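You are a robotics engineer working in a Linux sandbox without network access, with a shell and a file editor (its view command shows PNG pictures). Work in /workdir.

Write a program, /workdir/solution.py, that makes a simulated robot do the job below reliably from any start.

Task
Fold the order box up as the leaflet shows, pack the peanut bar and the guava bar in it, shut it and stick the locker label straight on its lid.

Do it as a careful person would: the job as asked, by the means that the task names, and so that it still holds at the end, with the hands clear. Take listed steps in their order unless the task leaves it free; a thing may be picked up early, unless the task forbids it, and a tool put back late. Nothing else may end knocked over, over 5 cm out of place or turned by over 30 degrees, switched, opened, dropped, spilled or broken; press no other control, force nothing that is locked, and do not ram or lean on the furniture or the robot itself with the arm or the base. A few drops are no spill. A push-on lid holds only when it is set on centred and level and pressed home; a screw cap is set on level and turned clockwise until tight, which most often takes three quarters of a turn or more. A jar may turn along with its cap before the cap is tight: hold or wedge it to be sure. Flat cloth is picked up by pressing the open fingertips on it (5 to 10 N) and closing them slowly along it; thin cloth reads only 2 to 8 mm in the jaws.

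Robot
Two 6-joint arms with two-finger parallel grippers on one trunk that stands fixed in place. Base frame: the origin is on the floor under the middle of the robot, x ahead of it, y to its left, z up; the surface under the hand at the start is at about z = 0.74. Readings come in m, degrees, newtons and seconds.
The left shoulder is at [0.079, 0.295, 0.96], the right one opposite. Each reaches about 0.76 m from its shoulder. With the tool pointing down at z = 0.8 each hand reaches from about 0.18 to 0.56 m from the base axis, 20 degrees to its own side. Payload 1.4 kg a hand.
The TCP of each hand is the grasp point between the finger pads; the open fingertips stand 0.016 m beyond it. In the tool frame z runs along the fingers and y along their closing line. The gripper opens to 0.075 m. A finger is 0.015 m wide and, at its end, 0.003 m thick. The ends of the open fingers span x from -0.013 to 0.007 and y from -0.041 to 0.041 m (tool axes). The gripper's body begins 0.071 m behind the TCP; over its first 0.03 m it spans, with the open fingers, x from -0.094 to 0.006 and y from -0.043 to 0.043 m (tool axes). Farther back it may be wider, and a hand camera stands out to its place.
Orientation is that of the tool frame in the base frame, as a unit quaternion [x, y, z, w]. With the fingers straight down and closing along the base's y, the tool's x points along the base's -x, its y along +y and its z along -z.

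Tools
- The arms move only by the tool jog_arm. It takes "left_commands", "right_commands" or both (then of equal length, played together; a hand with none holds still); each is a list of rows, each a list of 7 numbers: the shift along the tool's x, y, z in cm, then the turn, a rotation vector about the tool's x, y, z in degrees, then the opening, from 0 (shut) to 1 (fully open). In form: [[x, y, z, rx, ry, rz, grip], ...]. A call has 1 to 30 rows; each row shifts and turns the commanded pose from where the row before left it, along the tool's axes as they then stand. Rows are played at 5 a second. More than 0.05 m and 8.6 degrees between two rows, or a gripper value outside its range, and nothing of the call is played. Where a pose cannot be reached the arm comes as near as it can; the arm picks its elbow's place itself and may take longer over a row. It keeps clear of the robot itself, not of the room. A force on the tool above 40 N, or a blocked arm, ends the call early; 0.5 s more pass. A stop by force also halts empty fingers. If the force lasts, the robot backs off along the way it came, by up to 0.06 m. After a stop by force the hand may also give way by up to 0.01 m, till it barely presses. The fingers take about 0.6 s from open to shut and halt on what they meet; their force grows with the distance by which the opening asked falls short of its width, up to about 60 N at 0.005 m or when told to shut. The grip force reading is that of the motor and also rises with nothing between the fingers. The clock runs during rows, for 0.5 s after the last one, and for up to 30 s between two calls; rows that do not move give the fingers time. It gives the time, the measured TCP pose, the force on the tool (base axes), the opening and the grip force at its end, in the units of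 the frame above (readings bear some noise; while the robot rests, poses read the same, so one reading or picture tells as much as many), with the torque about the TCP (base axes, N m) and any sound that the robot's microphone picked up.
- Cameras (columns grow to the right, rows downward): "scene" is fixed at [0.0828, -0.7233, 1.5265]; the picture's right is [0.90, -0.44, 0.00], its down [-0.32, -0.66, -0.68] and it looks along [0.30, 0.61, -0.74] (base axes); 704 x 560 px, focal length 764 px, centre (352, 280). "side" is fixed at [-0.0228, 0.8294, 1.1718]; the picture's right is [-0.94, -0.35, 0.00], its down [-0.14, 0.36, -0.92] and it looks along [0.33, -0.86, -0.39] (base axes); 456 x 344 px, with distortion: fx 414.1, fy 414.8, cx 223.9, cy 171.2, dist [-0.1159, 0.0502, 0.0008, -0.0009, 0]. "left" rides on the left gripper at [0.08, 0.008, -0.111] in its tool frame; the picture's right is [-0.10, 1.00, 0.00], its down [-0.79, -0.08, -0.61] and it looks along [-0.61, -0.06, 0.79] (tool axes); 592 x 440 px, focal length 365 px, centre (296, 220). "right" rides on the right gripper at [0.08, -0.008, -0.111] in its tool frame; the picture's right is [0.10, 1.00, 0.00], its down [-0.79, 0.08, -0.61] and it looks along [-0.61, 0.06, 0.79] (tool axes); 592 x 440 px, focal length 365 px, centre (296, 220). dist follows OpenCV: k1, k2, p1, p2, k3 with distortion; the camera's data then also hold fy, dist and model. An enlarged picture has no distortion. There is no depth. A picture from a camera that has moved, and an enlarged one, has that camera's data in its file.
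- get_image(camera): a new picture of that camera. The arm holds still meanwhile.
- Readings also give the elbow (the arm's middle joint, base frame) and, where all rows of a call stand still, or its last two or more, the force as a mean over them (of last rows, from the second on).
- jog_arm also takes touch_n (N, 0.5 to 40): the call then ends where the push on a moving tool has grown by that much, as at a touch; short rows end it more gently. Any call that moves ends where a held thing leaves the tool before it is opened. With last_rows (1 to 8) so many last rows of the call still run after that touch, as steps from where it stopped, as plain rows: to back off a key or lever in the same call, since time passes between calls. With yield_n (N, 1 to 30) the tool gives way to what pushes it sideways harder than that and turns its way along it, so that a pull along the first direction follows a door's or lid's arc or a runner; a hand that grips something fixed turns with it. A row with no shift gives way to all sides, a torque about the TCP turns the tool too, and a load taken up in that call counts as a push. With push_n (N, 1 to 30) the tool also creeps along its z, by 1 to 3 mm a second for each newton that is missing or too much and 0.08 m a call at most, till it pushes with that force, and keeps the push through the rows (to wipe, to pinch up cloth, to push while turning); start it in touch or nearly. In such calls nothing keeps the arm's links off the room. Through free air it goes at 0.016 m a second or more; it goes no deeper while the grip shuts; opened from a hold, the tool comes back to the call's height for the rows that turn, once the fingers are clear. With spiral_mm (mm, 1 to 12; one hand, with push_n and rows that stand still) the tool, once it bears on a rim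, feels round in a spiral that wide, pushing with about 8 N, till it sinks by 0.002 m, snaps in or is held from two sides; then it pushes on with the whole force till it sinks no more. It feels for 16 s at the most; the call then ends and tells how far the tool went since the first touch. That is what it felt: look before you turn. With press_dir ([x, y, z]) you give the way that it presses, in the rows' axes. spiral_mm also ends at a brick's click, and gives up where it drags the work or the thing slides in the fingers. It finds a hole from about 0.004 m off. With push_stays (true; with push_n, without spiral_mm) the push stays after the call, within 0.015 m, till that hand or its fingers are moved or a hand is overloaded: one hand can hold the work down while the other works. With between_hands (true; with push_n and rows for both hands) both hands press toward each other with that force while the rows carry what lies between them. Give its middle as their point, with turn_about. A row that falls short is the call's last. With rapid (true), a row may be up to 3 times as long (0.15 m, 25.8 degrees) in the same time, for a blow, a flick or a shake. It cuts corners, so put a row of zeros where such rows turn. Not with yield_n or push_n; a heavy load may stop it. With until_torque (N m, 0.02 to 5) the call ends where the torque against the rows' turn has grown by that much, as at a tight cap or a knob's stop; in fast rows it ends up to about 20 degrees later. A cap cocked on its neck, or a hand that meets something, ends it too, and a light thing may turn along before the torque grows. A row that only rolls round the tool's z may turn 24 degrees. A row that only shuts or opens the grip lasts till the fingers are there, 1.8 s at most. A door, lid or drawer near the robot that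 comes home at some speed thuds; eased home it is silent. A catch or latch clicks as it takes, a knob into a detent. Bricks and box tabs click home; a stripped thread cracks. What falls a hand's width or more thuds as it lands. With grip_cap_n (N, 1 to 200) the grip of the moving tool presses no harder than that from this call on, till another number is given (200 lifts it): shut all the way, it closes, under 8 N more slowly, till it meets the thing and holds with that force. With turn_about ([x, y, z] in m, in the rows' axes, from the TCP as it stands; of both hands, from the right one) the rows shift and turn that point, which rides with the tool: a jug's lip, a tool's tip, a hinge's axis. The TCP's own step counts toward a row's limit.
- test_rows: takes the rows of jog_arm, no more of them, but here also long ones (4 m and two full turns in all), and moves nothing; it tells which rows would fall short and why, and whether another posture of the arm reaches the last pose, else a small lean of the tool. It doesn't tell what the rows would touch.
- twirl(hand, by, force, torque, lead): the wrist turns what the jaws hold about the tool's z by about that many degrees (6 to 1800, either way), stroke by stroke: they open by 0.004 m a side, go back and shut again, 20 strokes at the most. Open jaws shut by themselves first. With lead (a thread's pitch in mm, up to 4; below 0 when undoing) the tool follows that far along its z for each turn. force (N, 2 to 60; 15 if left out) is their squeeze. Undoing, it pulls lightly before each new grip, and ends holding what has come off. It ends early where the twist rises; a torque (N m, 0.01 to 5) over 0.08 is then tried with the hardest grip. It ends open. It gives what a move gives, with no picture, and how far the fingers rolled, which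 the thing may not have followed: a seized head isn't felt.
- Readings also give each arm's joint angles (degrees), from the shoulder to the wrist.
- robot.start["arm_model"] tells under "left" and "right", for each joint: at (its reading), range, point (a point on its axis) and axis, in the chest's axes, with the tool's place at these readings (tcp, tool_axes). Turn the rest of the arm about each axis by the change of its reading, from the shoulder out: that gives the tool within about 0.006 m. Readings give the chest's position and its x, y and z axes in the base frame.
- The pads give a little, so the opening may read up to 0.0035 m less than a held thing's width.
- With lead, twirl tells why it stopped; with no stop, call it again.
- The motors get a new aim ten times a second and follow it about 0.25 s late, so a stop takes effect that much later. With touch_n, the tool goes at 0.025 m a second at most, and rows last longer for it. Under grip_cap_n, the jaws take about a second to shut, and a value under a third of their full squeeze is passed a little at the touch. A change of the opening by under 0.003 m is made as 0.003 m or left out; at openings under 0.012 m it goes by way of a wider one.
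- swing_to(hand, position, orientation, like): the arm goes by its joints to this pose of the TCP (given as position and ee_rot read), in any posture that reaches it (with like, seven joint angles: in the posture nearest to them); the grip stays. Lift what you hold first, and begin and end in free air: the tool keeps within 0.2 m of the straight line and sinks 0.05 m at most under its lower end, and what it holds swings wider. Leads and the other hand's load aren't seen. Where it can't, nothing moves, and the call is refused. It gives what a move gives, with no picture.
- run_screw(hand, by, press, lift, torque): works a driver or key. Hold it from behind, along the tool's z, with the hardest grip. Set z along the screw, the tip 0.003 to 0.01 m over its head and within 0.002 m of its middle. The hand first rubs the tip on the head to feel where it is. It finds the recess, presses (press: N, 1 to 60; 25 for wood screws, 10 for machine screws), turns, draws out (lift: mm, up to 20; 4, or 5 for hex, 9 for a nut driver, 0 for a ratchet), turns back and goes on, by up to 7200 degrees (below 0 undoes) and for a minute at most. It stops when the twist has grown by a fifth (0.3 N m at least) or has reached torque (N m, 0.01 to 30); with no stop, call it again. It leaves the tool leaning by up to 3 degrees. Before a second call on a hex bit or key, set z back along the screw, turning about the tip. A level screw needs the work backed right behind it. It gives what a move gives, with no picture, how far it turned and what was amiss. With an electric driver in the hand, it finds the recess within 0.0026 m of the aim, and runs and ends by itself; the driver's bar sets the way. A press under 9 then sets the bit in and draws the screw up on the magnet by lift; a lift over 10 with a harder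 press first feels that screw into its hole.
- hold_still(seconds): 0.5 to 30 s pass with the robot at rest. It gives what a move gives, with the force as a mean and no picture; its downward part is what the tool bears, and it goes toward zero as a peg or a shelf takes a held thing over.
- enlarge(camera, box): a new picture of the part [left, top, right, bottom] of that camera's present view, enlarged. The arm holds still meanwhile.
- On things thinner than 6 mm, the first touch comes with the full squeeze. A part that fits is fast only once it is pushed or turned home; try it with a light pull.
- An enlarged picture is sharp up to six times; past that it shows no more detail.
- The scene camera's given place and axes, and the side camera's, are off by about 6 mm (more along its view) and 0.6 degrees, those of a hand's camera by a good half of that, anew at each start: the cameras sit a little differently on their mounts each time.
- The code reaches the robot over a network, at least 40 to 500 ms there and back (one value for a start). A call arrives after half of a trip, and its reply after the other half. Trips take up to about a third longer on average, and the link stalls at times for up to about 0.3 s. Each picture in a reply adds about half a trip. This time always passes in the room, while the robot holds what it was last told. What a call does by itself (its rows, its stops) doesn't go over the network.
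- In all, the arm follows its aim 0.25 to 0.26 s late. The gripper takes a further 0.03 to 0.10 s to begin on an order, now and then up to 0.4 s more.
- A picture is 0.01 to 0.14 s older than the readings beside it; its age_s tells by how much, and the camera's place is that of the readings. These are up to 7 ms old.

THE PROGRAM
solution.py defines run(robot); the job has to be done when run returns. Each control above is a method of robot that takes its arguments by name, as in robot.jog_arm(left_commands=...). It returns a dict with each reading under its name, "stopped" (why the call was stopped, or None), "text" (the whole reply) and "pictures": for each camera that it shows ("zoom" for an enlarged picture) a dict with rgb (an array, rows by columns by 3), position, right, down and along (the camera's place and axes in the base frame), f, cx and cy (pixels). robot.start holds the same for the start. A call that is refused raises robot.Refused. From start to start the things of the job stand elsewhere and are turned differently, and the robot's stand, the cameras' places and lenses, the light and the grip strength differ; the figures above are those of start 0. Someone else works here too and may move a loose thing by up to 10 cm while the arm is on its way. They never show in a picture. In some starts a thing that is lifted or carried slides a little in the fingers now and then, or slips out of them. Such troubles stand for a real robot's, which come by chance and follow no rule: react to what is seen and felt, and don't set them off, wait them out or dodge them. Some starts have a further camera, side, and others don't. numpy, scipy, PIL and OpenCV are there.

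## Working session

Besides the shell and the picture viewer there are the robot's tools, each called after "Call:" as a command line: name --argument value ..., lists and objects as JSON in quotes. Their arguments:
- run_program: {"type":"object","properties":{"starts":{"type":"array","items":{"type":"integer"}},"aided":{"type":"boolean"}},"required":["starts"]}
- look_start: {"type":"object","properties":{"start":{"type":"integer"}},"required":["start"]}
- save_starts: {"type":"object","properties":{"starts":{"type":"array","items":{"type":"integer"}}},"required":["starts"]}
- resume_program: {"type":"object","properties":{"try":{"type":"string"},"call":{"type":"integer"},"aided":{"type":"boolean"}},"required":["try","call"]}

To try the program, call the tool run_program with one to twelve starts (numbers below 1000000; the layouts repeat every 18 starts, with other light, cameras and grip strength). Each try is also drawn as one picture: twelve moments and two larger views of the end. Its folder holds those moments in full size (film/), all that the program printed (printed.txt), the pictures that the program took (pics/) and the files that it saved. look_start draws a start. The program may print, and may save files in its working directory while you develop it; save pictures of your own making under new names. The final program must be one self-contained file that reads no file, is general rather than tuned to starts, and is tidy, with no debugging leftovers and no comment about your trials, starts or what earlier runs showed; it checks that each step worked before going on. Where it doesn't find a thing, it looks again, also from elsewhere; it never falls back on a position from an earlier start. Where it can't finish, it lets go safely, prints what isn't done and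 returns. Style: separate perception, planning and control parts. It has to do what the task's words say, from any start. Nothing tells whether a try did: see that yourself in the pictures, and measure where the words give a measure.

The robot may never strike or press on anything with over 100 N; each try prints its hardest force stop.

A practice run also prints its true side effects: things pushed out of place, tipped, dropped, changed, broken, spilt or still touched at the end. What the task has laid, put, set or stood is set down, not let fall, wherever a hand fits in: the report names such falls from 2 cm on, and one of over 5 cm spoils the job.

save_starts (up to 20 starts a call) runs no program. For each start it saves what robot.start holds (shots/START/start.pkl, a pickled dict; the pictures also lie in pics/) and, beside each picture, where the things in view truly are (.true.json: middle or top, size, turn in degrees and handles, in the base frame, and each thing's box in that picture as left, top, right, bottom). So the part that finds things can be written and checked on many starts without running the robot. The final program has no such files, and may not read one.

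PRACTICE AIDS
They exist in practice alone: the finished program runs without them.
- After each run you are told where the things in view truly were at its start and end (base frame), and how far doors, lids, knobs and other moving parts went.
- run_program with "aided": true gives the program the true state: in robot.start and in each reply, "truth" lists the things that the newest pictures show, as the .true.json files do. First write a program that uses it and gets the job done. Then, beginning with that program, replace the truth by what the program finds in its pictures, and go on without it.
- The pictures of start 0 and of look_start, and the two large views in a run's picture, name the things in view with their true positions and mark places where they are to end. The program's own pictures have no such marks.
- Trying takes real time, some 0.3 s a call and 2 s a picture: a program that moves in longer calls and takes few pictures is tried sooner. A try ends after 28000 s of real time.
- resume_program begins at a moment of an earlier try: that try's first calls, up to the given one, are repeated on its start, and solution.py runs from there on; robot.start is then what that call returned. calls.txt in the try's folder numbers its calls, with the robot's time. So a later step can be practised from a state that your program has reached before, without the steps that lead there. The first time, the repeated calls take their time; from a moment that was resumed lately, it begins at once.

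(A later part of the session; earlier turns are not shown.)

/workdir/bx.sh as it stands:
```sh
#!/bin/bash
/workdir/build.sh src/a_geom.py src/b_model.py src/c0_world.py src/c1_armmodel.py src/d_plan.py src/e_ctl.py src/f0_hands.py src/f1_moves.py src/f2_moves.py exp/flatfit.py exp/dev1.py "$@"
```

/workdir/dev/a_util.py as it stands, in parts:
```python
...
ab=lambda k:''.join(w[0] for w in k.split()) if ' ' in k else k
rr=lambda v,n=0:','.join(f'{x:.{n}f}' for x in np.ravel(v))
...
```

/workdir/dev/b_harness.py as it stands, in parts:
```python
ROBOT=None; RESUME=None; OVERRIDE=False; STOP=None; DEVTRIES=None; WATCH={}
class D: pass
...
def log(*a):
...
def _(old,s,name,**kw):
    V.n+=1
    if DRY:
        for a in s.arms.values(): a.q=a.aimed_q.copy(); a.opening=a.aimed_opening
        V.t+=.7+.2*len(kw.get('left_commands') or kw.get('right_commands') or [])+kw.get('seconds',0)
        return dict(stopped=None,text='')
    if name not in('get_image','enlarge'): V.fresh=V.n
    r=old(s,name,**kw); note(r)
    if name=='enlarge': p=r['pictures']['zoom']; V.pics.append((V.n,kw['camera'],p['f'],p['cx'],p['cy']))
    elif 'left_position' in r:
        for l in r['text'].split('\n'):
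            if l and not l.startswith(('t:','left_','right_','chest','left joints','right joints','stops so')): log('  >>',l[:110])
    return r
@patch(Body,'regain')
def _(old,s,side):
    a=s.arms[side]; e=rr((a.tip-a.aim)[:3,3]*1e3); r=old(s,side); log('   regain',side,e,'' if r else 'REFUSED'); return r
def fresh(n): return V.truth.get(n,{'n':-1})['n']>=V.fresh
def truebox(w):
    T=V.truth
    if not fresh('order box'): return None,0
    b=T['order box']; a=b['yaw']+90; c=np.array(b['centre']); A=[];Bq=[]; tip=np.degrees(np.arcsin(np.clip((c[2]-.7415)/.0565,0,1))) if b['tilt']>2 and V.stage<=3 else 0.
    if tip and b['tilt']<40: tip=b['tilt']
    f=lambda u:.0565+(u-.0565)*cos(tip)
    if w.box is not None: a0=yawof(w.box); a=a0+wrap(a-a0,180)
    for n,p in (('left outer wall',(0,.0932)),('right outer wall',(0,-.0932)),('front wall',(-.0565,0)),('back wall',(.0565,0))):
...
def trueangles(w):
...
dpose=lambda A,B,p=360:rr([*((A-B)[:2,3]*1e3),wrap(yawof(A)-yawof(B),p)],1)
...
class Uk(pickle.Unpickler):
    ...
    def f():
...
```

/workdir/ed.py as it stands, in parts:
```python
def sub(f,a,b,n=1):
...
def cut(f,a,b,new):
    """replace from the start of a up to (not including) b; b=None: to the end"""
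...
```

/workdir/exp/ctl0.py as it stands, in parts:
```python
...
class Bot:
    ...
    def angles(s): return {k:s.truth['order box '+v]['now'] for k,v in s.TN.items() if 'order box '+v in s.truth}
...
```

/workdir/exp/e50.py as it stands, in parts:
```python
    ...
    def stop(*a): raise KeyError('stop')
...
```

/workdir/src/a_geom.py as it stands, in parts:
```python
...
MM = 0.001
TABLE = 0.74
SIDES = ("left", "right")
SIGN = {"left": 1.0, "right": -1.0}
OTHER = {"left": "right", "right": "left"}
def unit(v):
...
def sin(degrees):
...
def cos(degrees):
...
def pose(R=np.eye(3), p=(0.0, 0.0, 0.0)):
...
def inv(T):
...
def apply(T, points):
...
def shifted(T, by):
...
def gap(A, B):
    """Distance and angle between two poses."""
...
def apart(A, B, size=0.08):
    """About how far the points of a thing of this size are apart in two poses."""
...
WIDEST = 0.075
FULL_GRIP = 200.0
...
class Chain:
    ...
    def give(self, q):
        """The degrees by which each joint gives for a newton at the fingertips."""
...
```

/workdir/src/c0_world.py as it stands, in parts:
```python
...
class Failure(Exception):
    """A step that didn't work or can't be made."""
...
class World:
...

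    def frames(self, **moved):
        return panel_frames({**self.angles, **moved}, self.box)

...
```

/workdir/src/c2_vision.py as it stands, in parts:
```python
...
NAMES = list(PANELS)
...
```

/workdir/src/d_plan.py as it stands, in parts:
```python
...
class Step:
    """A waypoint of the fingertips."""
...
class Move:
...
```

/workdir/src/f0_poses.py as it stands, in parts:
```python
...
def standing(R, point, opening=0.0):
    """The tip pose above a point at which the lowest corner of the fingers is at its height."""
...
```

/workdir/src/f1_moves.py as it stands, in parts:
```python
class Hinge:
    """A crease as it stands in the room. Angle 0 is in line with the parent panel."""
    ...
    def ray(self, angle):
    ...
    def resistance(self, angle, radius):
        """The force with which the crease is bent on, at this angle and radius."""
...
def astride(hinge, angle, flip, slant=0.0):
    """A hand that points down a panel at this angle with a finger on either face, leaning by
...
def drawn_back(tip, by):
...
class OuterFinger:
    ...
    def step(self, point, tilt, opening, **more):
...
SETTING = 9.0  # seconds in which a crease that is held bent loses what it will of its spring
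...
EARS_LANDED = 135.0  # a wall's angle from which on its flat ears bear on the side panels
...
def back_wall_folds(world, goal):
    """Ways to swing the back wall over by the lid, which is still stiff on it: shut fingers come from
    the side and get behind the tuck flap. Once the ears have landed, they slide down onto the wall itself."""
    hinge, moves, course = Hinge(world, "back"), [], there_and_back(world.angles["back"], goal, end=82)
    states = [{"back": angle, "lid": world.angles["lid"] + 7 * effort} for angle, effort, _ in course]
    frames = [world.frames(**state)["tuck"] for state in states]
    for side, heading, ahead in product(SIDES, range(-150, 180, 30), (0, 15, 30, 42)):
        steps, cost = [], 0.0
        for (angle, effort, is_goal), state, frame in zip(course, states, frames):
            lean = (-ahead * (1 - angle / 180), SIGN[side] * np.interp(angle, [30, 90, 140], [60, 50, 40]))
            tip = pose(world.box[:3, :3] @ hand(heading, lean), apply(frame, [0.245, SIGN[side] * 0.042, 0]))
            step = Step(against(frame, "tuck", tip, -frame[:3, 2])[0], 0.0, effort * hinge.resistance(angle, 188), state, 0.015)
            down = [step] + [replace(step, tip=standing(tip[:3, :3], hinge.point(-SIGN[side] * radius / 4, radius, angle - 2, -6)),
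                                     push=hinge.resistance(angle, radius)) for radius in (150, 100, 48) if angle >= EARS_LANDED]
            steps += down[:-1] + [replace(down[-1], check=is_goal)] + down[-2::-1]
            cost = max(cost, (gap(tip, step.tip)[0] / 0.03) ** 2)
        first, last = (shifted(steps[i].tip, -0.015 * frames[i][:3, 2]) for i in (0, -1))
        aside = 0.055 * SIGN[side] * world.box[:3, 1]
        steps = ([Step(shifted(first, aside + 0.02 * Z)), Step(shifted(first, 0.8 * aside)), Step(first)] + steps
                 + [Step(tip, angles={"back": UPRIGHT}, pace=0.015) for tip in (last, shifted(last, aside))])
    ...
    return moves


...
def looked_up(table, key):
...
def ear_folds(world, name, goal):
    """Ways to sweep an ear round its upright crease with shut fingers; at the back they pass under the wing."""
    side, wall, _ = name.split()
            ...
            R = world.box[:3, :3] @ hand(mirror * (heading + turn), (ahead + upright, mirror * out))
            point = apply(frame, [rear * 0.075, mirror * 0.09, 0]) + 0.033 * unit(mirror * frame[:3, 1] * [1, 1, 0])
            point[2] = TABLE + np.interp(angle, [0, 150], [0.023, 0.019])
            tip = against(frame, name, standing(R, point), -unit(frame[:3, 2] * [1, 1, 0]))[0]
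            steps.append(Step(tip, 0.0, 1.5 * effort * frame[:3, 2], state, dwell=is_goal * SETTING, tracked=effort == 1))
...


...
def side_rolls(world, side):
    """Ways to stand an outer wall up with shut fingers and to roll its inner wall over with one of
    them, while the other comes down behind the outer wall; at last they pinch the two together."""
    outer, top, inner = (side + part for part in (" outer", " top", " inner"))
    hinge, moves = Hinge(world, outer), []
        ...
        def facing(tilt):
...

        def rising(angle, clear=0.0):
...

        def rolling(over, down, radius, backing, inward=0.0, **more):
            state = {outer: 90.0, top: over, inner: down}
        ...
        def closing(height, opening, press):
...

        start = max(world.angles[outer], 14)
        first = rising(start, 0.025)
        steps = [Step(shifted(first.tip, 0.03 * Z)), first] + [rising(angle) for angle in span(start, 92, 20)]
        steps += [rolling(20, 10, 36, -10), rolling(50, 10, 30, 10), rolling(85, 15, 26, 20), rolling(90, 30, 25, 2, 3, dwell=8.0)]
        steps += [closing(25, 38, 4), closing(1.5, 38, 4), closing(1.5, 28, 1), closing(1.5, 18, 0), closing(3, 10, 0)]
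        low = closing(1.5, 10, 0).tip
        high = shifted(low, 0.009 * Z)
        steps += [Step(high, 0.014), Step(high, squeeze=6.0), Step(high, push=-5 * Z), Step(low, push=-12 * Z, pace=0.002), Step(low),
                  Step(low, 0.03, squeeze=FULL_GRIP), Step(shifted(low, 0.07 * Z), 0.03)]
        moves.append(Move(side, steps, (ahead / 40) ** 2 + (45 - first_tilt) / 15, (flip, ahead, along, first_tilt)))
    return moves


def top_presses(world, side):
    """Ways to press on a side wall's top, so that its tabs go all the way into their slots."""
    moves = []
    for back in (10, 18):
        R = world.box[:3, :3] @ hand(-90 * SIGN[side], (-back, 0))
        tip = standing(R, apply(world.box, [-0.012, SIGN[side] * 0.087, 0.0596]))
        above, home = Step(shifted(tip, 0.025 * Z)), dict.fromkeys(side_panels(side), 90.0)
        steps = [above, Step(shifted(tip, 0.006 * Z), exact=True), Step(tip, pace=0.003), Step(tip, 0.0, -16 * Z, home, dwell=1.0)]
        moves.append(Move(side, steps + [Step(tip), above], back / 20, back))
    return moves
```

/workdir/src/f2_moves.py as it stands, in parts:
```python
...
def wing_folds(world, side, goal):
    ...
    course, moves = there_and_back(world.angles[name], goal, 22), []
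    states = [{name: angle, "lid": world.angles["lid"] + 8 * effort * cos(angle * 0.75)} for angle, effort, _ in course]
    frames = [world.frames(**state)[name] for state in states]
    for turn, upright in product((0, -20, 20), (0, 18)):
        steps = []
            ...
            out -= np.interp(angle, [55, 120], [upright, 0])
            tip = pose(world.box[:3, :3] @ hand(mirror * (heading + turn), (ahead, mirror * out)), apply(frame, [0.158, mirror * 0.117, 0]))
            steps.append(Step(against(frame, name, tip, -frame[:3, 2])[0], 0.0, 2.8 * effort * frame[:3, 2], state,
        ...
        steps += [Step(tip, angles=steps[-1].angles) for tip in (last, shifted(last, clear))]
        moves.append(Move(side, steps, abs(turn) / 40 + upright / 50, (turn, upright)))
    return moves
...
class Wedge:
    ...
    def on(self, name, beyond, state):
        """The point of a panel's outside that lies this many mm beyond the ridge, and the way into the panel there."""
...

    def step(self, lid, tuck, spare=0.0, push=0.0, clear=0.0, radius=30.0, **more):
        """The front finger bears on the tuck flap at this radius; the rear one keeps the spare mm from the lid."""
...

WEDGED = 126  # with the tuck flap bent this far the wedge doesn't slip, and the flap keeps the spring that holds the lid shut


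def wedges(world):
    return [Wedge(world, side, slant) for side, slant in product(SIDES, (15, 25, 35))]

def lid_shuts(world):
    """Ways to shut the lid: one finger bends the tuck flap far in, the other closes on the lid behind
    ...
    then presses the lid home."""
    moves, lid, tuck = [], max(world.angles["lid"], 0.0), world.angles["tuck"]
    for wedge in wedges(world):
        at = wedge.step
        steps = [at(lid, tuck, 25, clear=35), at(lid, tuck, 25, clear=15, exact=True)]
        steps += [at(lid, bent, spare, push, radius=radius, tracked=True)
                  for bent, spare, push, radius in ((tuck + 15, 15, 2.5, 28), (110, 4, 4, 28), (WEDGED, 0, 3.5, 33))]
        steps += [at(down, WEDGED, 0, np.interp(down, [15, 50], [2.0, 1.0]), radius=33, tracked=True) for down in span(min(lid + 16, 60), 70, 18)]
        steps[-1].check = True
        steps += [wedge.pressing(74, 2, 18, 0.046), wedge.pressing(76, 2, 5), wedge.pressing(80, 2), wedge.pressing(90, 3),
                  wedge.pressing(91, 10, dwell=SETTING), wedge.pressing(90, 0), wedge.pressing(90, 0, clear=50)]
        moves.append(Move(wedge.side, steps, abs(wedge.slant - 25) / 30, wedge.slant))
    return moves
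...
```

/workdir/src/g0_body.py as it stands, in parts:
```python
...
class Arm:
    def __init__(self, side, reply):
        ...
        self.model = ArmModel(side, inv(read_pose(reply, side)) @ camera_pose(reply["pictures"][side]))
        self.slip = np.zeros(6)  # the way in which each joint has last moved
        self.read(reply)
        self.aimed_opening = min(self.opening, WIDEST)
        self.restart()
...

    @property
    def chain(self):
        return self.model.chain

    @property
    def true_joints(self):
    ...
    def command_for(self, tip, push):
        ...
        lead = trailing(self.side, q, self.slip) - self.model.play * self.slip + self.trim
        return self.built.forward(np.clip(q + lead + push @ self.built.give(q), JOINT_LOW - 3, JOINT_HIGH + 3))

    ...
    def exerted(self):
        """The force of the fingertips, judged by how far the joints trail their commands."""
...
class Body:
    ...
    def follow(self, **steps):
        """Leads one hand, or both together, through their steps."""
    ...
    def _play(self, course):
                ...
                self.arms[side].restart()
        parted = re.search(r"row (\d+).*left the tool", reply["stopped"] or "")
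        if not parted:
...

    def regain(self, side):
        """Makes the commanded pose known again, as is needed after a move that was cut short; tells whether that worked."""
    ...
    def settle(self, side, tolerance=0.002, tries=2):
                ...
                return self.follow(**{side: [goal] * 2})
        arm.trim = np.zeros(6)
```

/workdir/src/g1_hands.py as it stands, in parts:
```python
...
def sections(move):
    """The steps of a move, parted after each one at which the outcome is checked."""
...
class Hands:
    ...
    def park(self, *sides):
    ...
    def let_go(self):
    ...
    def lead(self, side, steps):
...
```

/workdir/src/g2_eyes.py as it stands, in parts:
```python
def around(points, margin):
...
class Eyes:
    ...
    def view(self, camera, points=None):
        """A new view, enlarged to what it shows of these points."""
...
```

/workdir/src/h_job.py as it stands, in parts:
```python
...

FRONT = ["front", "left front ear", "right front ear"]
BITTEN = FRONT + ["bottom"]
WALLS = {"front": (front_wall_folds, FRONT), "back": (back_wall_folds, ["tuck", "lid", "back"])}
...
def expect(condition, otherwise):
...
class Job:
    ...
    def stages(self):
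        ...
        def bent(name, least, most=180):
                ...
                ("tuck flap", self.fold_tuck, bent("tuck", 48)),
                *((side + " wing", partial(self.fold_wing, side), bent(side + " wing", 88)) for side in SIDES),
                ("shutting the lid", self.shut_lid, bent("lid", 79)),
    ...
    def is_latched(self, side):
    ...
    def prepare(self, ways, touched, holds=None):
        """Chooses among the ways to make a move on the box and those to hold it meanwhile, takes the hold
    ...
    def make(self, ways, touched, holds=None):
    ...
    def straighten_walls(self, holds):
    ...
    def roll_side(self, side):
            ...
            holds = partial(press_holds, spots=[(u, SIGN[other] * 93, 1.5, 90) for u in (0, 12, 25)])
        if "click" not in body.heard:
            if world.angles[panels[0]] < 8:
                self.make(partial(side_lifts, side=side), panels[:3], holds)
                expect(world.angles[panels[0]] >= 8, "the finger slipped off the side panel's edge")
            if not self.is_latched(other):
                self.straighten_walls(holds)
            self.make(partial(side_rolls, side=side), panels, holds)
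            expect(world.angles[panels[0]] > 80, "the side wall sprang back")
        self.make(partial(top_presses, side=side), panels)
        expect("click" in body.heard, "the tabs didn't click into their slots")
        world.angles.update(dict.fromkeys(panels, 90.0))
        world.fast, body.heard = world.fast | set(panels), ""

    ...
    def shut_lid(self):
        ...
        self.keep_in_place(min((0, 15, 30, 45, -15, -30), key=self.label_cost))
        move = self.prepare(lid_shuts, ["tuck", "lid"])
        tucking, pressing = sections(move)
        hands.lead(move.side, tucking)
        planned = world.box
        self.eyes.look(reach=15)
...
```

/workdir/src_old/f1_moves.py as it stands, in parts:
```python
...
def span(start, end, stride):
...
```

```bash
cd /workdir; cat src/f3_places.py src/f0_poses.py; cat src/g2_eyes.py
```

```text
RIM = EDGES[EDGES[:, 6] > 0][::4, :3]  # points round the flat blank
NEAR_RIM = RIM[RIM[:, 0] < 0.115]  # those that stay low once the lid is up
BLANK_MIDDLE = pose(p=(0.05, 0.0, 0.0))


def lying(x, y, yaw=0.0, height=CARD / 2):
    return pose(rot(Z, yaw), (x, y, TABLE + height))


def rim_gaps(block, boxes, rim=RIM):
    return block.gaps((apply(np.array(boxes), rim), 0.0)).min(axis=-1)


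def blank_costs(world, boxes, berth):
    """How near the flat blank comes, in each of these poses, to what stands on the table for good."""
    blocks = [block for name, block in world.blocks().items() if name not in BARS] + [SHELF]
    return sum(crowding(rim_gaps(block, boxes), berth) for block in blocks)


def work_place(world):
    """Where both hands can get at the box from all sides. While the lid lies back, it needs room before the leaflet."""
    xs, ys = np.arange(0.352, 0.39, 0.004), np.arange(0.03, 0.108, 0.005)
    boxes = np.array([lying(x, y) for x, y in product(xs, ys)])
    is_open, blocks = world.angles["back"] < 60, world.blocks()
    costs = ((((0.374 if is_open else 0.386, 0.03) - boxes[:, :2, 3]) / (0.02, 0.05)) ** 2).sum(axis=1)
    costs += 14 * crowding(rim_gaps(blocks["feeder"], boxes, NEAR_RIM), 0.1)
    if is_open and "leaflet" in blocks:
        costs += crowding(rim_gaps(blocks["leaflet"], boxes), 0.04) + 300 * np.maximum(0, -rim_gaps(blocks["leaflet"], boxes))
    return boxes[costs.argmin()]


def first_place_costs(world, boxes):
    """How ill each pose of the flat blank suits the first fold, for which a finger needs table before its front edge."""
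    boxes, goal = np.array(boxes), work_place(world)
    front = apply(boxes, np.array([[-0.1153, -0.06, 0], [-0.1153, 0.06, 0]]))[..., 0]
    yaws = np.array([yaw_of(box) for box in boxes])
    return ((((boxes - goal)[:, :2, 3] / [0.07, 0.05]) ** 2).sum(axis=1) + (yaws / 16) ** 2 + 4 * blank_costs(world, boxes, 0.015)
            + 6 * crowding(front.mean(axis=1) - world.table_edge, 0.042) + 60 * crowding(front.max(axis=1) - SHELF_FRONT, 0.075))


def first_places(world):
    """The poses of the flat blank that promise most for the first fold."""
    boxes = [lying(*place) for place in product(np.arange(0.3, 0.47, 0.008), np.arange(-0.03, 0.16, 0.03), range(-24, 25, 8))]
    return [boxes[i] for i in np.argsort(first_place_costs(world, boxes))[:14]]


def blank_course(world, goal):
    """Poses through which the flat blank slides to the goal."""
    start, goal = world.box @ BLANK_MIDDLE, goal @ BLANK_MIDDLE
    distance, angle = gap(start, goal)
    shares, courses = np.linspace(0, 1, int(max(distance / 0.02, angle / 8)) + 2)[1:], []
    for detour in product(np.arange(-0.06, 0.07, 0.02), repeat=2):
        course = [shifted(blend(start, goal, s), sin(180 * s) * np.r_[detour, 0]) @ inv(BLANK_MIDDLE) for s in shares]
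        courses.append((blank_costs(world, course, 0.02).sum() + 10 * np.hypot(*detour), course))
    return min(courses, key=lambda entry: entry[0])[1]


def slides(world, course, side):
    """Ways for one hand to press on its own end of the flat blank and to take it through these poses."""
    moves, press, boxes = [], 6.0, np.array([world.box] + course)
    spots = [(u, s * v) for s in (1, -1) for u, v in ((0, 185), (0, 122), (35, 185), (-35, 185), (-86, 60), (-85, 115), (85, 115), (170, 55), (250, 30))]
    for spot, heading, lean in product(spots, (-40, 0, 40), product((0, -20, -35), (0, 20))):
        points = apply(boxes, np.array([*spot, 1.5]) * MM)
        aside = (SIGN[side] * (points - (boxes @ BLANK_MIDDLE)[:, :3, 3])[:, 1]).min()
        if aside > 0.07 and points[:, 0].min() > world.table_edge + 0.03:
            tips = standing(hand(heading, (lean[0], SIGN[side] * lean[1])), points)
            steps = [Step(shifted(tips[0], 0.04 * Z)), Step(shifted(tips[0], 0.005 * Z)), Step(tips[0], push=-press * Z, pace=0.003)]
            steps += [Step(tip, push=press * (0.38 * unit(way) - Z)) for tip, way in zip(tips[1:], np.diff(points, axis=0))]
            steps += [steps[-1], Step(tips[-1], push=-press * Z), Step(tips[-1]), Step(shifted(tips[-1], 0.04 * Z))]
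            moves.append(Move(side, steps, (np.hypot(*lean) / 45) ** 2 + (heading / 120) ** 2 + 0.1 / aside, (spot, heading, lean)))
    return moves


def box_returns(world, goal):
    """Ways to pinch the front wall, once that is up, and to take the box to the goal."""
    hinge, angle, moves = Hinge(world, "front"), world.angles["front"], []
    for side, flip, slant, along in product(SIDES, (1, -1), (-20, 0, 20, 40), (38, -38)):
        tip = pose(astride(hinge, angle, flip, SIGN[side] * slant), hinge.point(along, 38, angle))
        boxes = [blend(world.box, goal, share) for share in span(0, 1, 0.3)]
        steps = [Step(drawn_back(tip, 0.05), 0.034), Step(tip, 0.034, exact=True), Step(tip, squeeze=25.0)]
        steps += [Step(box @ inv(world.box) @ tip, box=box) for box in boxes]
        last = steps[-1]
        steps += [replace(last, exact=True), replace(last, opening=0.034, squeeze=FULL_GRIP), Step(drawn_back(last.tip, 0.05), 0.034, box=goal)]
        moves.append(Move(side, steps, (slant / 50) ** 2, (flip, slant, along)))
    return moves


def needed_room(world, course):
    """Points of the table that the box passes on its course and that the fingers need round it afterward."""
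    work = work_place(world)
    boxes = course + [blend(course[-1], work, s) for s in (0.5, 1.0)]
    margins = grid(np.linspace(-0.07, 0.09, 6), np.linspace(-0.26, 0.26, 15), 0.0).reshape(-1, 3)
    return np.vstack([apply(np.array(boxes), RIM).reshape(-1, 3), apply(work, margins)])


def bar_room(bar, points):
    return Block(bar, BAR / 2).gaps((points, 0.0)).min()


def bar_rests(world, name, points):
    """Free places for a bar, clear of these points, each with a cost. From those near the robot it can't be packed."""
    others = [block for other, block in world.blocks().items() if other != name]
    outline, goals = grid(np.linspace(-0.06, 0.05, 6), np.linspace(-0.04, 0.04, 4), 0.0).reshape(-1, 3), []
    for x, y, sign in product(np.arange(0.32, 0.58, 0.03), np.arange(0.24, 0.5, 0.03), (1, -1)):
        goal = lying(x, sign * y, 0, BAR[2] / 2)
        room = min([bar_room(goal, points)] + [rim_gaps(block, [goal], outline)[0] - block.berth for block in others])
        if room > 0.012 and x > world.table_edge + 0.08:
            goals.append((crowding(room, 0.04) + 4 * gap(goal, world.bars[name])[0] + 3 * np.hypot(x - 0.44, y - 0.33), goal))
    goals.sort(key=lambda entry: entry[0])
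    near = [(cost + 5, goal) for cost, goal in goals if goal[0, 3] < 0.4]
    return [entry for entry in goals if entry[1][0, 3] > 0.4][:7] + near[:3]
DOWN = np.diag([-1.0, 1.0, -1.0])


def hand(heading, lean=(0.0, 0.0)):
    """A hand's orientation: its body lies toward the heading from its fingers, and its wrist
    leans by so many degrees toward x and y."""
    return rotvec(np.radians([-lean[1], lean[0], 0.0])) @ rot(Z, heading) @ DOWN


def leans(*sizes, count=8):
    return [size * np.array([cos(a), sin(a)]) for size in sizes for a in np.arange(count if size else 1) * 360 / count]


def standing(R, point, opening=0.0):
    """The tip pose above a point at which the lowest corner of the fingers is at its height."""
    return pose(R, point + Z * (max(-0.006 * R[2, 0], 0.006 * R[2, 0]) + (opening / 2 + 0.003) * abs(R[2, 1])))
def around(points, margin):
    return (np.reshape(points, (-1, 1, 3)) + margin * np.vstack([np.eye(3), -np.eye(3)])).reshape(-1, 3)


# Heading, lean and height of the left hand in the shots from which its arm is measured
SHOTS = [(-20, (10, 5), 0.17), (-90, (0, 0), 0.08), (-90, (-20, 25), 0.04), (-50, (20, 0), 0.03), (0, (-25, 0), 0.05),
         (10, (0, 35), 0.04), (60, (15, 20), 0.08), (80, (-10, 10), 0.03)]
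SEARCHED = [np.array([x, y, TABLE]) for y in (0.35, 0.52, 0.1, -0.15, -0.35) for x in (0.35, 0.52)]


class Eyes:
    """Takes pictures and keeps what is known of the work place up to date."""

    def __init__(self, hands):
        self.hands, self.body, self.world = hands, hands.body, hands.world
        self.first = self.body.robot.start["pictures"]
        self.fixed = {camera: np.eye(4) for camera in ("scene", "side") if camera in self.first}  # how each is misplaced
        self.white = {}

    def place(self, camera):
        if camera in SIDES:
            return self.body.arms[camera].tip @ self.body.arms[camera].model.mount
        return self.fixed[camera] @ camera_pose(self.first[camera])

    def view(self, camera, points=None):
        """A new view, enlarged to what it shows of these points."""
        first, size = self.first[camera], np.array(self.first[camera]["rgb"].shape[1::-1])
        low, high = 0 * size, size
        if points is not None:
            seen = apply(inv(self.place(camera)), points)
            pixels = np.clip([first["cx"], first["cy"]] + first["f"] * seen[:, :2] / np.maximum(seen[:, 2:], 0.001), 0, size)
            if np.ptp(pixels, axis=0).min() > 15:
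                low, high = pixels.min(axis=0), pixels.max(axis=0)
        picture = self.body.call("enlarge", camera=camera, box=[int(a) for a in (*low, *high)])["pictures"]["zoom"]
        if camera not in self.white:
            self.white[camera] = table_colour(picture)
        robot = np.vstack([np.column_stack(arm_balls(arm.chain, arm.true_joints, arm.opening)) for arm in self.body.arms.values()])
        return View(picture, self.place(camera), self.white[camera], (1.2, 0.4) if camera in SIDES else (0.2, 0.02), robot)

    def find_blank(self):
        """Finds the flat blank, and from it how the fixed cameras sit."""
        world = self.world
        for cameras in (["scene"], list(self.first)):
            views = [self.view(camera, around(WORK_AREA, 0.15)) for camera in cameras]
            fit = Fit(views[:1], search_box(views, world.angles, np.arange(-180, 180, 6)), world.angles)
            count, share = fit.refine((25, 16, 12, 8, 5, 3), 30, {}).support()
            if count > 80 and share > 0.45:
                break
        else:
            raise Failure("the flat box isn't seen")
        world.box = fit.box
        for camera in list(self.fixed):
            fit = self._shot(self.view(camera, around(world.corners(), 0.03)), (7, 0.7))
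            if fit:
                self.fixed[camera] = fit.views[0].place @ inv(camera_pose(self.first[camera]))
            elif camera != "scene":
                del self.fixed[camera]

    def _shot(self, view, doubt):
        """The fit of a camera's place to the flat blank; None if too little of that is seen."""
        view.doubt = doubt
        aligned = copy(view)
        aligned.place = align_to_blank(view, self.world.box)
        fits = [Fit([start], self.world.box, self.world.angles).refine((30, 22, 16, 11, 7, 5, 3, 2, 1.5, 1.5), 0.001, {})
                for start in (view, aligned)]
        fit = max(fits, key=lambda fit: np.prod(fit.support()))
        count, share = fit.support()
        return fit if count > 45 and share > 0.6 else None

    def measure_arms(self):
        """Learns the arms' errors from shots of the flat blank that each hand takes."""
        hands, world, shots = self.hands, self.world, {}
        for side in SIDES * 3:
            if side not in shots:
                taken = [shot for way in SHOTS for shot in self._take_shot(side, *way)]
                hands.park(side)
                if self.look(list(self.fixed)) < 0.0015 and len(taken) >= 5:
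                    shots[side] = taken
        if len(shots) < 2:
            raise Failure("the hands' cameras don't show the flat box")
        shift, self.misfit = calibrate({side: arm.model for side, arm in hands.arms.items()}, shots, world.box)
        self.fixed = {camera: shift @ misplacement for camera, misplacement in self.fixed.items()}
        world.box = shift @ world.box
        for arm in hands.arms.values():
            arm.aim, arm.aimed_q = arm.tip, arm.q.copy()
        hands.park(*SIDES)

    def _take_shot(self, side, heading, lean, height):
        arm, mirror, moves = self.body.arms[side], SIGN[side], []
        for ahead, aside, less in product((-0.05, -0.02, 0.01, 0.04), (0.0, 0.04, 0.08, 0.12), (0, 10, 25)):
            R = hand(mirror * (heading - less * np.sign(heading)), (lean[0], mirror * lean[1]))
            tip = pose(R, (self.world.box @ BLANK_MIDDLE)[:3, 3] + [ahead, mirror * aside, height])
            moves.append(Move(side, [Step(tip, WIDEST)], 3 * ahead - 5 * aside + less / 30))
        try:
            self.hands.travel(side, self.hands.planner.best(moves, ()).steps[0].tip, WIDEST)
        except Failure:
            return []
        fit = self._shot(self.view(side), (12, 4))
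        return [(arm.q.copy(), arm.slip.copy(), fit)] if fit else []

    def survey(self):
        """Finds all that lies and stands round the box."""
        world = self.world
        views = [self.view(camera) for camera in ("scene", *SIDES)]
        world.table_edge = max(find_table_edge(view) for view in views)
        merit, foot = find_leaflet(views)
        if merit < 0.55:
            views += map(self.view, self._from_above([np.array([0.66, y, TABLE + 0.07]) for y in (0.15, -0.1)]))
            merit, foot = find_leaflet(views)
        world.leaflet = foot if merit > 0.35 else None
        world.label = self.locate("label", world.label)
        for name in BARS:
            world.bars[name] = self.locate(name, world.bars.get(name))
        self.hands.park(*SIDES)

    def _from_above(self, places):
        """Takes a hand to look down on each place of a list, which may grow meanwhile, and names its camera."""
        for _ in range(14):
            if places:
                place, ways = places.pop(0), product(SIDES, range(-90, 91, 30), leans(0, 20, 35, 50))
                moves = [Move(side, [Step(pose(hand(heading, lean), place) @ pose(p=(0.03, 0, -0.19)), WIDEST)],
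                              np.hypot(*lean) / 40 + self.hands.planner.random.random() / 2) for side, heading, lean in ways]
                try:
                    move = self.hands.planner.best(moves, (), limit=3.0)
                    self.hands.approach(move)
                except Failure:
                    continue
                yield move.side

    def spot(self, camera, name, near=None, height=None, glimpses=None):
        """The pose of a bar or the label as one camera shows it, or None. Where only a part of it shows, that is a glimpse."""
        height = height or LOOKS[name][2]
        found = None if near is None else fit_thing(self.view(camera, around(near[:3, 3], 0.08)), name, height)
        if found is None:
            for place, _ in patches(self.view(camera), name, height)[:1]:
                found = fit_thing(self.view(camera, around(place[:3, 3], 0.09)), name, height)
                if glimpses is not None:
                    glimpses.insert(0, place[:3, 3])
        if name in BARS and near is not None and found is not None and found[:3, 0] @ near[:3, 0] < 0:
            found = slid(found, (0, 0, 180))
        return found

    def locate(self, name, near=None, first=()):
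        places = ([] if near is None else [near[:3, 3]]) + SEARCHED[::-1 if name == "label" else 1]
        for camera in in_turn(first, self.fixed, self._from_above(places)):
            found = self.spot(camera, name, near, glimpses=places)
            if found is not None:
                return found
        raise Failure("the %s isn't seen" % name)

    def is_in_box(self, name):
        middle = self.world.box[:3, 3]
        for camera in in_turn(SIDES, self.fixed, self._from_above([middle])):
            for place, _ in patches(self.view(camera, around(middle, 0.12)), name, TABLE + CARD + BAR[2])[:1]:
                if (np.abs((inv(self.world.box) @ place)[:2, 3]) < (0.05, 0.078)).all():
                    return True
        return False

    def held_strip(self, guess):
        return fit_strip([self.view(camera, around(guess[:3, 3], 0.07)) for camera in (*self.fixed, *SIDES)], guess)

    def label_on(self, lid):
        """The pose of the label if it is seen on the lid, else None."""
        for camera in in_turn(self.fixed, SIDES):
            label = self.spot(camera, "label", lid, lid[2, 3])
            if label is not None and gap(label, lid)[0] < 0.04:
                return label
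        return None

    def look(self, cameras=None, reach=8):
        """Measures the box and its creases, and tells how far it has moved."""
        world = self.world
        cameras = cameras or [*self.fixed, *SIDES]
        fit = fit_box([self.view(camera, around(world.corners(), 0.04)) for camera in cameras], world.box, world.angles, world.worked, world.fast, reach)
        if fit.support()[1] < 0.55:
            views = [self.view(camera, around(world.corners(), 0.12)) for camera in cameras]
            box = search_box(views, world.angles, yaw_of(world.box) + np.arange(-42, 43, 6))
            other = fit_box(views, box, world.angles, world.worked, world.fast, 20)
            fit = other if other.support()[1] > fit.support()[1] + 0.05 else fit
            if fit.support()[1] < 0.3:
                raise Failure("the box isn't seen")
        distance = apart(fit.box, world.box)
        world.box, world.angles, world.worked = fit.box, fit.angles, {}
        return distance
```

```bash
cd /workdir; sed -n '/^def guesses/,$p' src/c2_vision.py; grep -n "^def \|^class \|    def " src/c2_vision.py; cat dryall.sh
```

```text
def guesses(name, least=-180, most=180):
    """The states in which a crease may be if it has been between these angles; those of a side wall go together."""
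    if name.endswith("outer"):
        sprung = [(outer, *rest) for outer in np.arange(0, 91, 7.5) for rest in ((1, 1), (14, 1), (36, 62), (50, 63), (55, 35))]
        rolled = [(90, 70, 110), (90, 80, 100), (90, 90, 90)]
        return [dict(zip(side_panels(name.split()[0]), state)) for state in sprung + rolled]
    return [{name: angle} for angle in span(*np.clip([least - 25, most + 15], *bend_range(name)), 3 if name == "back" else 5)]


def fit_box(views, box, angles, worked, fast=(), reach=8):
    """The worked creases may be anywhere in the range that is given for them and the fast ones are as they were.
    So are the others, about, unless what they carry isn't seen there."""
    fit = Fit(views, box, angles)
    doubts = {name: 8.0 if name in worked else 3.0 if abs(angles[name]) > 5 else 0.5 for name in NAMES if name not in fast}
    fit.refine((reach, (reach + 5) / 2, 5), reach, doubts)
    for _ in range(3):
        (good, total), is_settled = fit.tally() @ CARRIES.T, True
        for i, name in enumerate(NAMES):
            is_missed = good[i] < 0.62 * total[i] - 6
            if name in doubts and not name.endswith(("top", "inner")) and (name in worked or is_missed and name != "bottom"):
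                if fit.choose(guesses(name, *worked.get(name, ())), angles, 0.06 if name in worked else 0.2):
                    doubts[name], is_settled = 8.0, False
                    good, total = fit.refine((5, 3), 3, doubts).tally() @ CARRIES.T
        if is_settled:
            break
    return fit.refine((4, 3, 2), 3, doubts)
8:class View:
11:    def __init__(self, picture, place, white, doubt=(0.2, 0.02), robot=np.zeros((0, 4))):
17:    def _areas(self, balls):
25:    def rays(self):
30:    def project(self, points):
34:    def sample(self, pixels, image=None):
40:def tints(colours):
45:def is_card(colours):
50:def hull_planes(outline, count=14):
57:def lineage(name):
68:def cast(frames, eye, points):
79:class Sighting:
82:    def __init__(self, view, frames, reach, stride=1):
103:    def _match(self, view, pixels, strip, free, reach):
126:    def score(self, reach):
131:def covered_card(view, frames):
145:def misplaced(place, values):
149:class Fit:
152:    def __init__(self, views, box, angles):
157:    def sightings(self, reach, stride=1, **moved):
161:    def score(self, reach, **moved):
166:    def choose(self, states, expected, caution):
169:        def merit(state):
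178:    def refine(self, reaches, box_doubt, crease_doubts):
191:                def turning(frame, pivot):
211:    def tally(self):
216:    def support(self):
222:def guesses(name, least=-180, most=180):
231:def fit_box(views, box, angles, worked, fast=(), reach=8):
cd /workdir; export MALLOC_MMAP_THRESHOLD_=1000000000 MALLOC_TRIM_THRESHOLD_=1000000000 OMP_NUM_THREADS=1 OPENBLAS_NUM_THREADS=1; (python3 off.py tmp/dryall.py ${1:-0 1 2 3 4 5 6 7 8} > tmp/d1.txt &  python3 off.py tmp/dryall.py ${2:-9 10 11 12 13 14 15 16 17} > tmp/d2.txt; wait); cat tmp/d1.txt tmp/d2.txt
```

```bash
cd /workdir
python3 - <<'E'
from ed import *
# flat blank: nothing can be bent
sub('src/c0_world.py','''    def frames(self, **moved):''','''    @property
    def is_flat(self):
        return not self.worked and not any(self.angles.values())

    def frames(self, **moved):''')
sub('src/g2_eyes.py','''        cameras = cameras or [*self.fixed, *SIDES]
''','''        cameras, fast = cameras or [*self.fixed, *SIDES], NAMES if world.is_flat else world.fast
''')
sub('src/g2_eyes.py','world.worked, world.fast, ','world.worked, fast, ',2)
# ears
sub('src/f1_moves.py','''            point = apply(frame, [rear * 0.075, mirror * 0.09, 0]) + 0.033 * unit(mirror * frame[:3, 1] * [1, 1, 0])
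            point[2] = TABLE + np.interp(angle, [0, 150], [0.023, 0.019])
''','''            radius, height = looked_up([(30, 0.036, 0.015), (100, 0.033, 0.019)], angle)
            point = apply(frame, [rear * 0.075, mirror * 0.09, 0]) + radius * unit(mirror * frame[:3, 1] * [1, 1, 0])
            point[2] = TABLE + height
''')
sub('src/f1_moves.py','''    """Ways to sweep an ear round its upright crease with shut fingers; at the back they pass under the wing."""''',
'''    """Ways to sweep an ear round its upright crease with shut fingers, low down so that its wall isn't
    tipped over; at the back they pass under the wing."""''')
# back wall: lid prior
sub('src/f1_moves.py','''                                     push=hinge.resistance(angle, radius)) for radius in (150, 100, 48) if angle >= EARS_LANDED]''',
'''                                     push=hinge.resistance(angle, radius), angles={**state, "lid": world.angles["lid"] + radius / 25})
                             for radius in (150, 100, 48) if angle >= EARS_LANDED]''')
# side rolls
cut('src/f1_moves.py','''        start = max(world.angles[outer], 14)''','''def top_presses''','''        start = max(world.angles[outer], 14)
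        if world.angles[top] + world.angles[inner] < 60:
            first = rising(start, 0.025)
            steps = [Step(shifted(first.tip, 0.03 * Z)), first] + [rising(angle) for angle in span(start, 92, 20)]
            steps += [rolling(20, 10, 36, -10), rolling(50, 10, 30, 10), rolling(85, 15, 26, 20)]
        else:
            first = cradling(start - 8, 0.0)
            steps = [replace(first, tip=drawn_back(first.tip, 0.04)), first] + [cradling(angle) for angle in span(start, 90, 15)]
        steps += [rolling(90, 30, 25, 2, 3, dwell=8.0), closing(25, 38, 4), closing(1.5, 38, 4), closing(1.5, 28, 1),
                  closing(1.5, 18, 0), closing(3, 10, 0)]
        steps += stroke_down(closing(1.5, 10, 0).tip, 6.5)
        moves.append(Move(side, steps, (ahead / 40) ** 2 + (45 - first_tilt) / 15, (flip, ahead, along, first_tilt)))
    return moves


def stroke_down(low, squeeze):
    """The steps of fingers that pinch a rolled wall lightly and slide down it to this pose, which draws its tabs into their slots."""
    high = shifted(low, 0.018 * Z)
    return [Step(high, 0.016), Step(high, squeeze=squeeze), Step(high, push=-squeeze * Z), Step(low, push=-(10 + 1.3 * squeeze) * Z, pace=0.003),
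            Step(low), Step(low, 0.03, squeeze=FULL_GRIP), Step(shifted(low, 0.07 * Z), 0.03)]


def side_strokes(world, side):
    """Ways to stroke a wall down once more that is rolled in while its tabs still stand on the bottom."""
    hinge, moves = Hinge(world, side + " outer"), []
    for flip, ahead, along in product((1, -1), (0, 12, 24), (-10, 0)):
        steps = stroke_down(standing(astride(hinge, 90, flip, -SIGN[side] * ahead), hinge.point(SIGN[side] * along, -3, 0, 1.5)), 10.0)
        moves.append(Move(side, [steps[-1], Step(steps[0].tip, 0.03, exact=True)] + steps, (ahead / 40) ** 2, (flip, ahead, along)))
    return moves


''')
sub('src/f1_moves.py','''        def rolling(over, down''','''        def cradling(angle, effort=1.0):
            R = facing(105 - angle)
            tip = pose(R, hinge.point(SIGN[side] * along, 46, angle, -2) + 0.019 * flip * R[:, 1])
            return Step(tip, 0.038, effort * hinge.resistance(angle, 55), {outer: angle})

        def rolling(over, down''')
sub('src/f1_moves.py','''    them, while the other comes down behind the outer wall; at last they pinch the two together."""''','''    them, while the other comes down behind the outer wall; at last they pinch the two together.
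    A wall that has sprung back curled is stood up between the open fingers."""''')
cut('src/h_job.py','''        if "click" not in body.heard:
''','''        self.make(partial(top_presses''','''        if world.angles[panels[0]] < 8:
            self.make(partial(side_lifts, side=side), panels[:3], holds)
            expect(world.angles[panels[0]] >= 8, "the finger slipped off the side panel's edge")
        if world.angles[panels[0]] < 80:
            if not self.is_latched(other):
                self.straighten_walls(holds)
            self.make(partial(side_rolls, side=side), panels, holds)
            expect(world.angles[panels[0]] >= 80, "the side wall sprang back")
        elif "click" not in body.heard:
            self.make(partial(side_strokes, side=side), panels)
''')
# wings
sub('src/f2_moves.py','world.angles["lid"] + 8 * effort * cos(angle * 0.75)','world.angles["lid"] + effort * np.interp(angle, [45, 120, 160], [12, 0, -4])')
sub('src/f2_moves.py','product((0, -20, 20), (0, 18))','product((0, -20, 20), (0, 9))')
sub('src/f2_moves.py','[0.158, mirror * 0.117, 0]','[0.155, mirror * 0.117, 0]')
sub('src/f2_moves.py','abs(turn) / 40 + upright / 50','abs(turn) / 20 + upright / 6')
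sub('src/h_job.py','bent(side + " wing", 88)','bent(side + " wing", 85)')
# lid
cut('src/f2_moves.py','''    def step(self, lid, tuck, spare''','''WEDGED = ''','''    def step(self, lid, tuck, spare=0.0, push=0.0, clear=0.0, radius=33.0, **more):
        """The front finger bears on the tuck flap at this radius; the rear one keeps the spare mm from the lid."""
        state, lean = {"lid": lid, "tuck": tuck}, max(lid - 38, 0)
        (R, rearward), (front, _), (ridge, inward) = self.facing(lean), self.on("tuck", radius, state), self.on("lid", 0, state)
        opening = min((ridge - front) @ inward / (rearward @ inward) + spare * MM, WIDEST)
        push = push * self.world.box[:3, :3] @ [sin(lean / 2), 0, -cos(lean / 2)]
        return Step(pose(R, front + rearward * opening / 2 + clear * MM * Z), opening, push, state, 0.005, **more)

    def bending(self, lid, tuck, spare, push, radius):
        """The front finger pushes the tuck flap toward the lid's crease, so that the lid stays as it is."""
        return replace(self.step(lid, tuck, spare, radius=radius, tracked=True), push=-push * Hinge(self.world, "lid").ray(lid + 8))

    def pressing(self, lid, push, lean=-4.0, opening=0.064, clear=0.0, **more):
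        """The rear finger bears on the lid."""
        state, (R, rearward) = {"lid": lid, "tuck": 90.0 + (90 - lid) / 2}, self.facing(lean)
        return Step(pose(R, self.on("lid", -42, state)[0] - opening / 2 * rearward + clear * MM * Z), opening, -push * Z, state, 0.005, **more)


''')
cut('src/f2_moves.py','''def wedges(world):''','''def lid_shuts''','')
cut('src/f2_moves.py','''    moves, lid, tuck = [], max(world.angles["lid"], 0.0)''','''        moves.append(Move(wedge.side''','''    moves, lid, tuck = [], max(world.angles["lid"], 0.0), world.angles["tuck"]
    for wedge in (Wedge(world, side, slant) for side, slant in product(SIDES, (15, 25, 35))):
        steps = [wedge.step(lid, tuck, 25, clear=35, radius=30), wedge.step(lid, tuck, 25, clear=15, radius=30, exact=True)]
        steps += [wedge.bending(0.85 * lid, *way) for way in ((tuck + 15, 15, 2.5, 28), (110, 4, 4, 28), (WEDGED, 0, 3.5, 33))]
        steps += [wedge.step(down, WEDGED, 0, np.interp(down, [15, 50], [2.0, 1.0]), tracked=True) for down in span(min(lid + 16, 60), 72, 19)]
        steps[-1].check = True
        steps += [wedge.pressing(76, 3.5, 20, 0.041), wedge.pressing(78, 3.5, 6, 0.048), wedge.pressing(81, 3.5), wedge.pressing(90, 4),
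                  wedge.pressing(91, 10, dwell=SETTING), wedge.pressing(90, 0), wedge.pressing(90, 0, clear=50)]
''')
sub('src/h_job.py','''        move = self.prepare(lid_shuts, ["tuck", "lid"])
        tucking, pressing = sections(move)
        hands.lead(move.side, tucking)
''','''        move = self.prepare(lid_shuts, ["tuck", "lid"], ON_RIM if world.angles["lid"] > 20 else None)
        wedging, tucking, pressing = sections(move)
        hands.lead(move.side, wedging)
        if hands.holding:
            hands.let_go()
            hands.park(OTHER[move.side])
        hands.lead(move.side, tucking)
''')
sub('src/f2_moves.py','''(WEDGED, 0, 3.5, 33))]
''','''(WEDGED, 0, 3.5, 33))]
        steps[-1].check = True
''')
sub('src/h_job.py','''
FRONT = [''','''ON_RIM = partial(press_holds, spots=[(-18, v, 59.6, 0) for v in (-89, 89)], force=14.0)

FRONT = [''')
# force stop of a hand that stands still
sub('src/g0_body.py','''        self.slip = np.zeros(6)  # the way in which each joint has last moved
''','''        self.slip = np.zeros(6)  # the way in which each joint has last moved
        self.vigour = 1.0  # the share of a planned push that it gives
''')
sub('src/g0_body.py','q + lead + push @ self.built.give(q)','q + lead + self.vigour * push @ self.built.give(q)')
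cut('src/g0_body.py','''        parted = re.search''','''    def regain''','''        stop = re.search(r"row (\\d+) \\((left|right) hand\\).*?(left the tool|force on the tool)", reply["stopped"] or "")
        if not stop or (stop[3] == "force on the tool" and not self._ease(stop[2], course)):
            raise Failure("a move ended early: %s" % (reply["stopped"] or "out of reach"))
        return reached[min(int(stop[1]), len(rows)) - 1]

    def _ease(self, side, course):
        """Lets a hand press less hard if it only holds the work down; tells whether it does."""
        self.arms[side].vigour *= 0.75
        return len(course[0]) == 2 and self.arms[side].vigour > 0.5 and gap(course[0][side].tip, course[-1][side].tip)[0] < 1e-4

''')
sub('src/g1_hands.py','''        arm.trim = np.zeros(6)
        self.body.follow(**{side: [Step(tip, o''','''        arm.trim, arm.vigour = np.zeros(6), 1.0
        self.body.follow(**{side: [Step(tip, o''')
# trace
sub('dev/b_harness.py','WATCH={}','WATCH={}; TRACE={}')
sub('dev/b_harness.py','''log('  >>',l[:110])
    return r''','''log('  >>',l[:110])
        if name in('jog_arm','hold_still') and V.stage and any(f.name=='lead' for f in traceback.extract_stack()): trace(s,r,name,kw)
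    return r
def trace(b,r,name,kw):
    w=JOB.world; t=f'{V.stage} {V.n} '+('dwell' if name=='hold_still' else 'r%d'%len(kw.get('left_commands') or kw['right_commands'])); work=JOB.hands.last_way[0]
    for x,a in b.arms.items():
        if x+'_commands' in kw or name=='hold_still' and x==work: t+=f" |{x[0].upper()} {rr(apply(inv(w.box),a.tip[:3,3])*1e3)} e{rr((a.tip-a.aim)[:3,3]*1e3)} p{rr(a.push)} f{rr(a.exerted())} F{rr(r[x+'_force'])} o{a.opening*1e3:.0f}"
    names=TRACE.get(V.stage)
    if names and work and (name=='hold_still' or work+'_commands' in kw) and w.worked:
        JOB.eyes.view('side' if work=='left' and 'side' in JOB.eyes.fixed else 'scene',around(b.arms[work].tip[:3,3]+.02*Z,.075)); B,A=trueangles(w)
        t+=' || '+' '.join(f'{ab(n)}={A[n]:.0f}' for n in A if ab(n) in names.split())+('' if B is None or apart(V.G@B,w.box)<.003 else ' B'+dpose(V.G@B,w.box))
    open('trace.txt','a').write(t+'\\n')''')
E
cat dev/a_util.py | head -30; cat tmp/dryall.py; ls shots | head -50 | tr '\n' ' '; ls shots/12 shots/12/pics
```

```text
import pickle, time, os, sys, traceback, glob, json
np.set_printoptions(precision=3,suppress=True,linewidth=200)
DRY=False
TN={'front':'front wall','back':'back wall','lid':'lid','tuck':'tuck flap'}
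for _k in SIDES: TN.update({_k+' front ear':_k+' front ear',_k+' back ear':_k+' back ear',_k+' wing':_k+' lid wing',_k+' outer':_k+' outer wall',_k+' top':_k+' wall top',_k+' inner':_k+' inner wall'})
ab=lambda k:''.join(w[0] for w in k.split()) if ' ' in k else k
rr=lambda v,n=0:','.join(f'{x:.{n}f}' for x in np.ravel(v))
yawof=lambda B:np.degrees(np.arctan2(B[1,0],B[0,0]))
FLAT0=dict.fromkeys(PANELS,0.)
def start_truth(S):
    o={}
    for f in glob.glob(f'/workdir/shots/{S%18}/pics/*.true.json'):
        T=json.load(open(f)); o.update({t['name']:t for t in (T if isinstance(T,list) else T['things'])})
    return o
def overlay(view,frames=None,seen=None,col=(0,255,0),im=None):
    if im is None: im=np.ascontiguousarray(np.clip(view.image*200,0,255).astype(np.uint8)[...,::-1])
    for n,q in PANELS.items() if frames else ():
        P=apply(frames[n],q.outline)
        if apply(inv(view.place),P)[:,2].min()>0.01: cv2.polylines(im,[np.round(view.project(P)*8).astype(np.int32)],True,col,1,cv2.LINE_AA,3)
    if seen is not None:
        for uv,f,c in zip(view.project(seen.points+seen.across*(seen.offset*seen.found*MM)[:,None]),seen.found,seen.covered): cv2.circle(im,tuple(np.round(np.clip(uv,-99,999)*8).astype(int).tolist()),10,(0,255,0) if f else (255,128,0) if c else (0,0,255),-1,cv2.LINE_AA,3)
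    return im
def montage(ims,tags=None,n=None,W=None):
    n=n or (min(3,len(ims)) if len(ims)!=4 else 2); W=W or min(700,1400//n); H=W*3//4; o=np.zeros((H*-(-len(ims)//n),W*n,3),np.uint8)
    for i,im in enumerate(ims):
        f=min(W/im.shape[1],H/im.shape[0]); im=cv2.resize(im,None,fx=f,fy=f,interpolation=cv2.INTER_AREA)[:H,:W].copy()
        if tags: cv2.putText(im,str(tags[i]),(4,16),0,.5,(0,255,255),1)
        o[i//n*H:i//n*H+im.shape[0],i%n*W:i%n*W+im.shape[1]]=im
    cv2.imwrite('/workdir/tmp/m.png',o)
DBG=[]
for S in map(int,ARGS):
    try: dry(S,False)
    except Exception as e: OUT.append('EXC '+repr(e)+str(traceback.extract_tb(e.__traceback__)[-1]))
    open(f'dry{S}.txt','w').write('\n'.join(OUT)); o=[]
    for l in OUT:
        c=re.search(r' c(\d+\.\d)',l)
        if (c and float(c[1])>5.5 or re.search('FAIL|WAY|why|EXC',l)) and l not in o: o.append(l)
    print(f'S{S} shifts',sum('bar_shifts' in l for l in OUT),'slides',sum('slide_blank L' in l for l in OUT),OUT[-1]+''.join('\n  '+l[:150] for l in o[:4]),flush=True)
0 1 10 11 12 13 14 15 16 17 2 3 4 5 6 7 8 9 shots/12:
pics
start.pkl

shots/12/pics:
000_left.json
000_left.png
000_left.true.json
000_right.json
000_right.png
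000_right.true.json
000_scene.json
000_scene.png
000_scene.true.json
000_side.json
000_side.png
000_side.true.json
```

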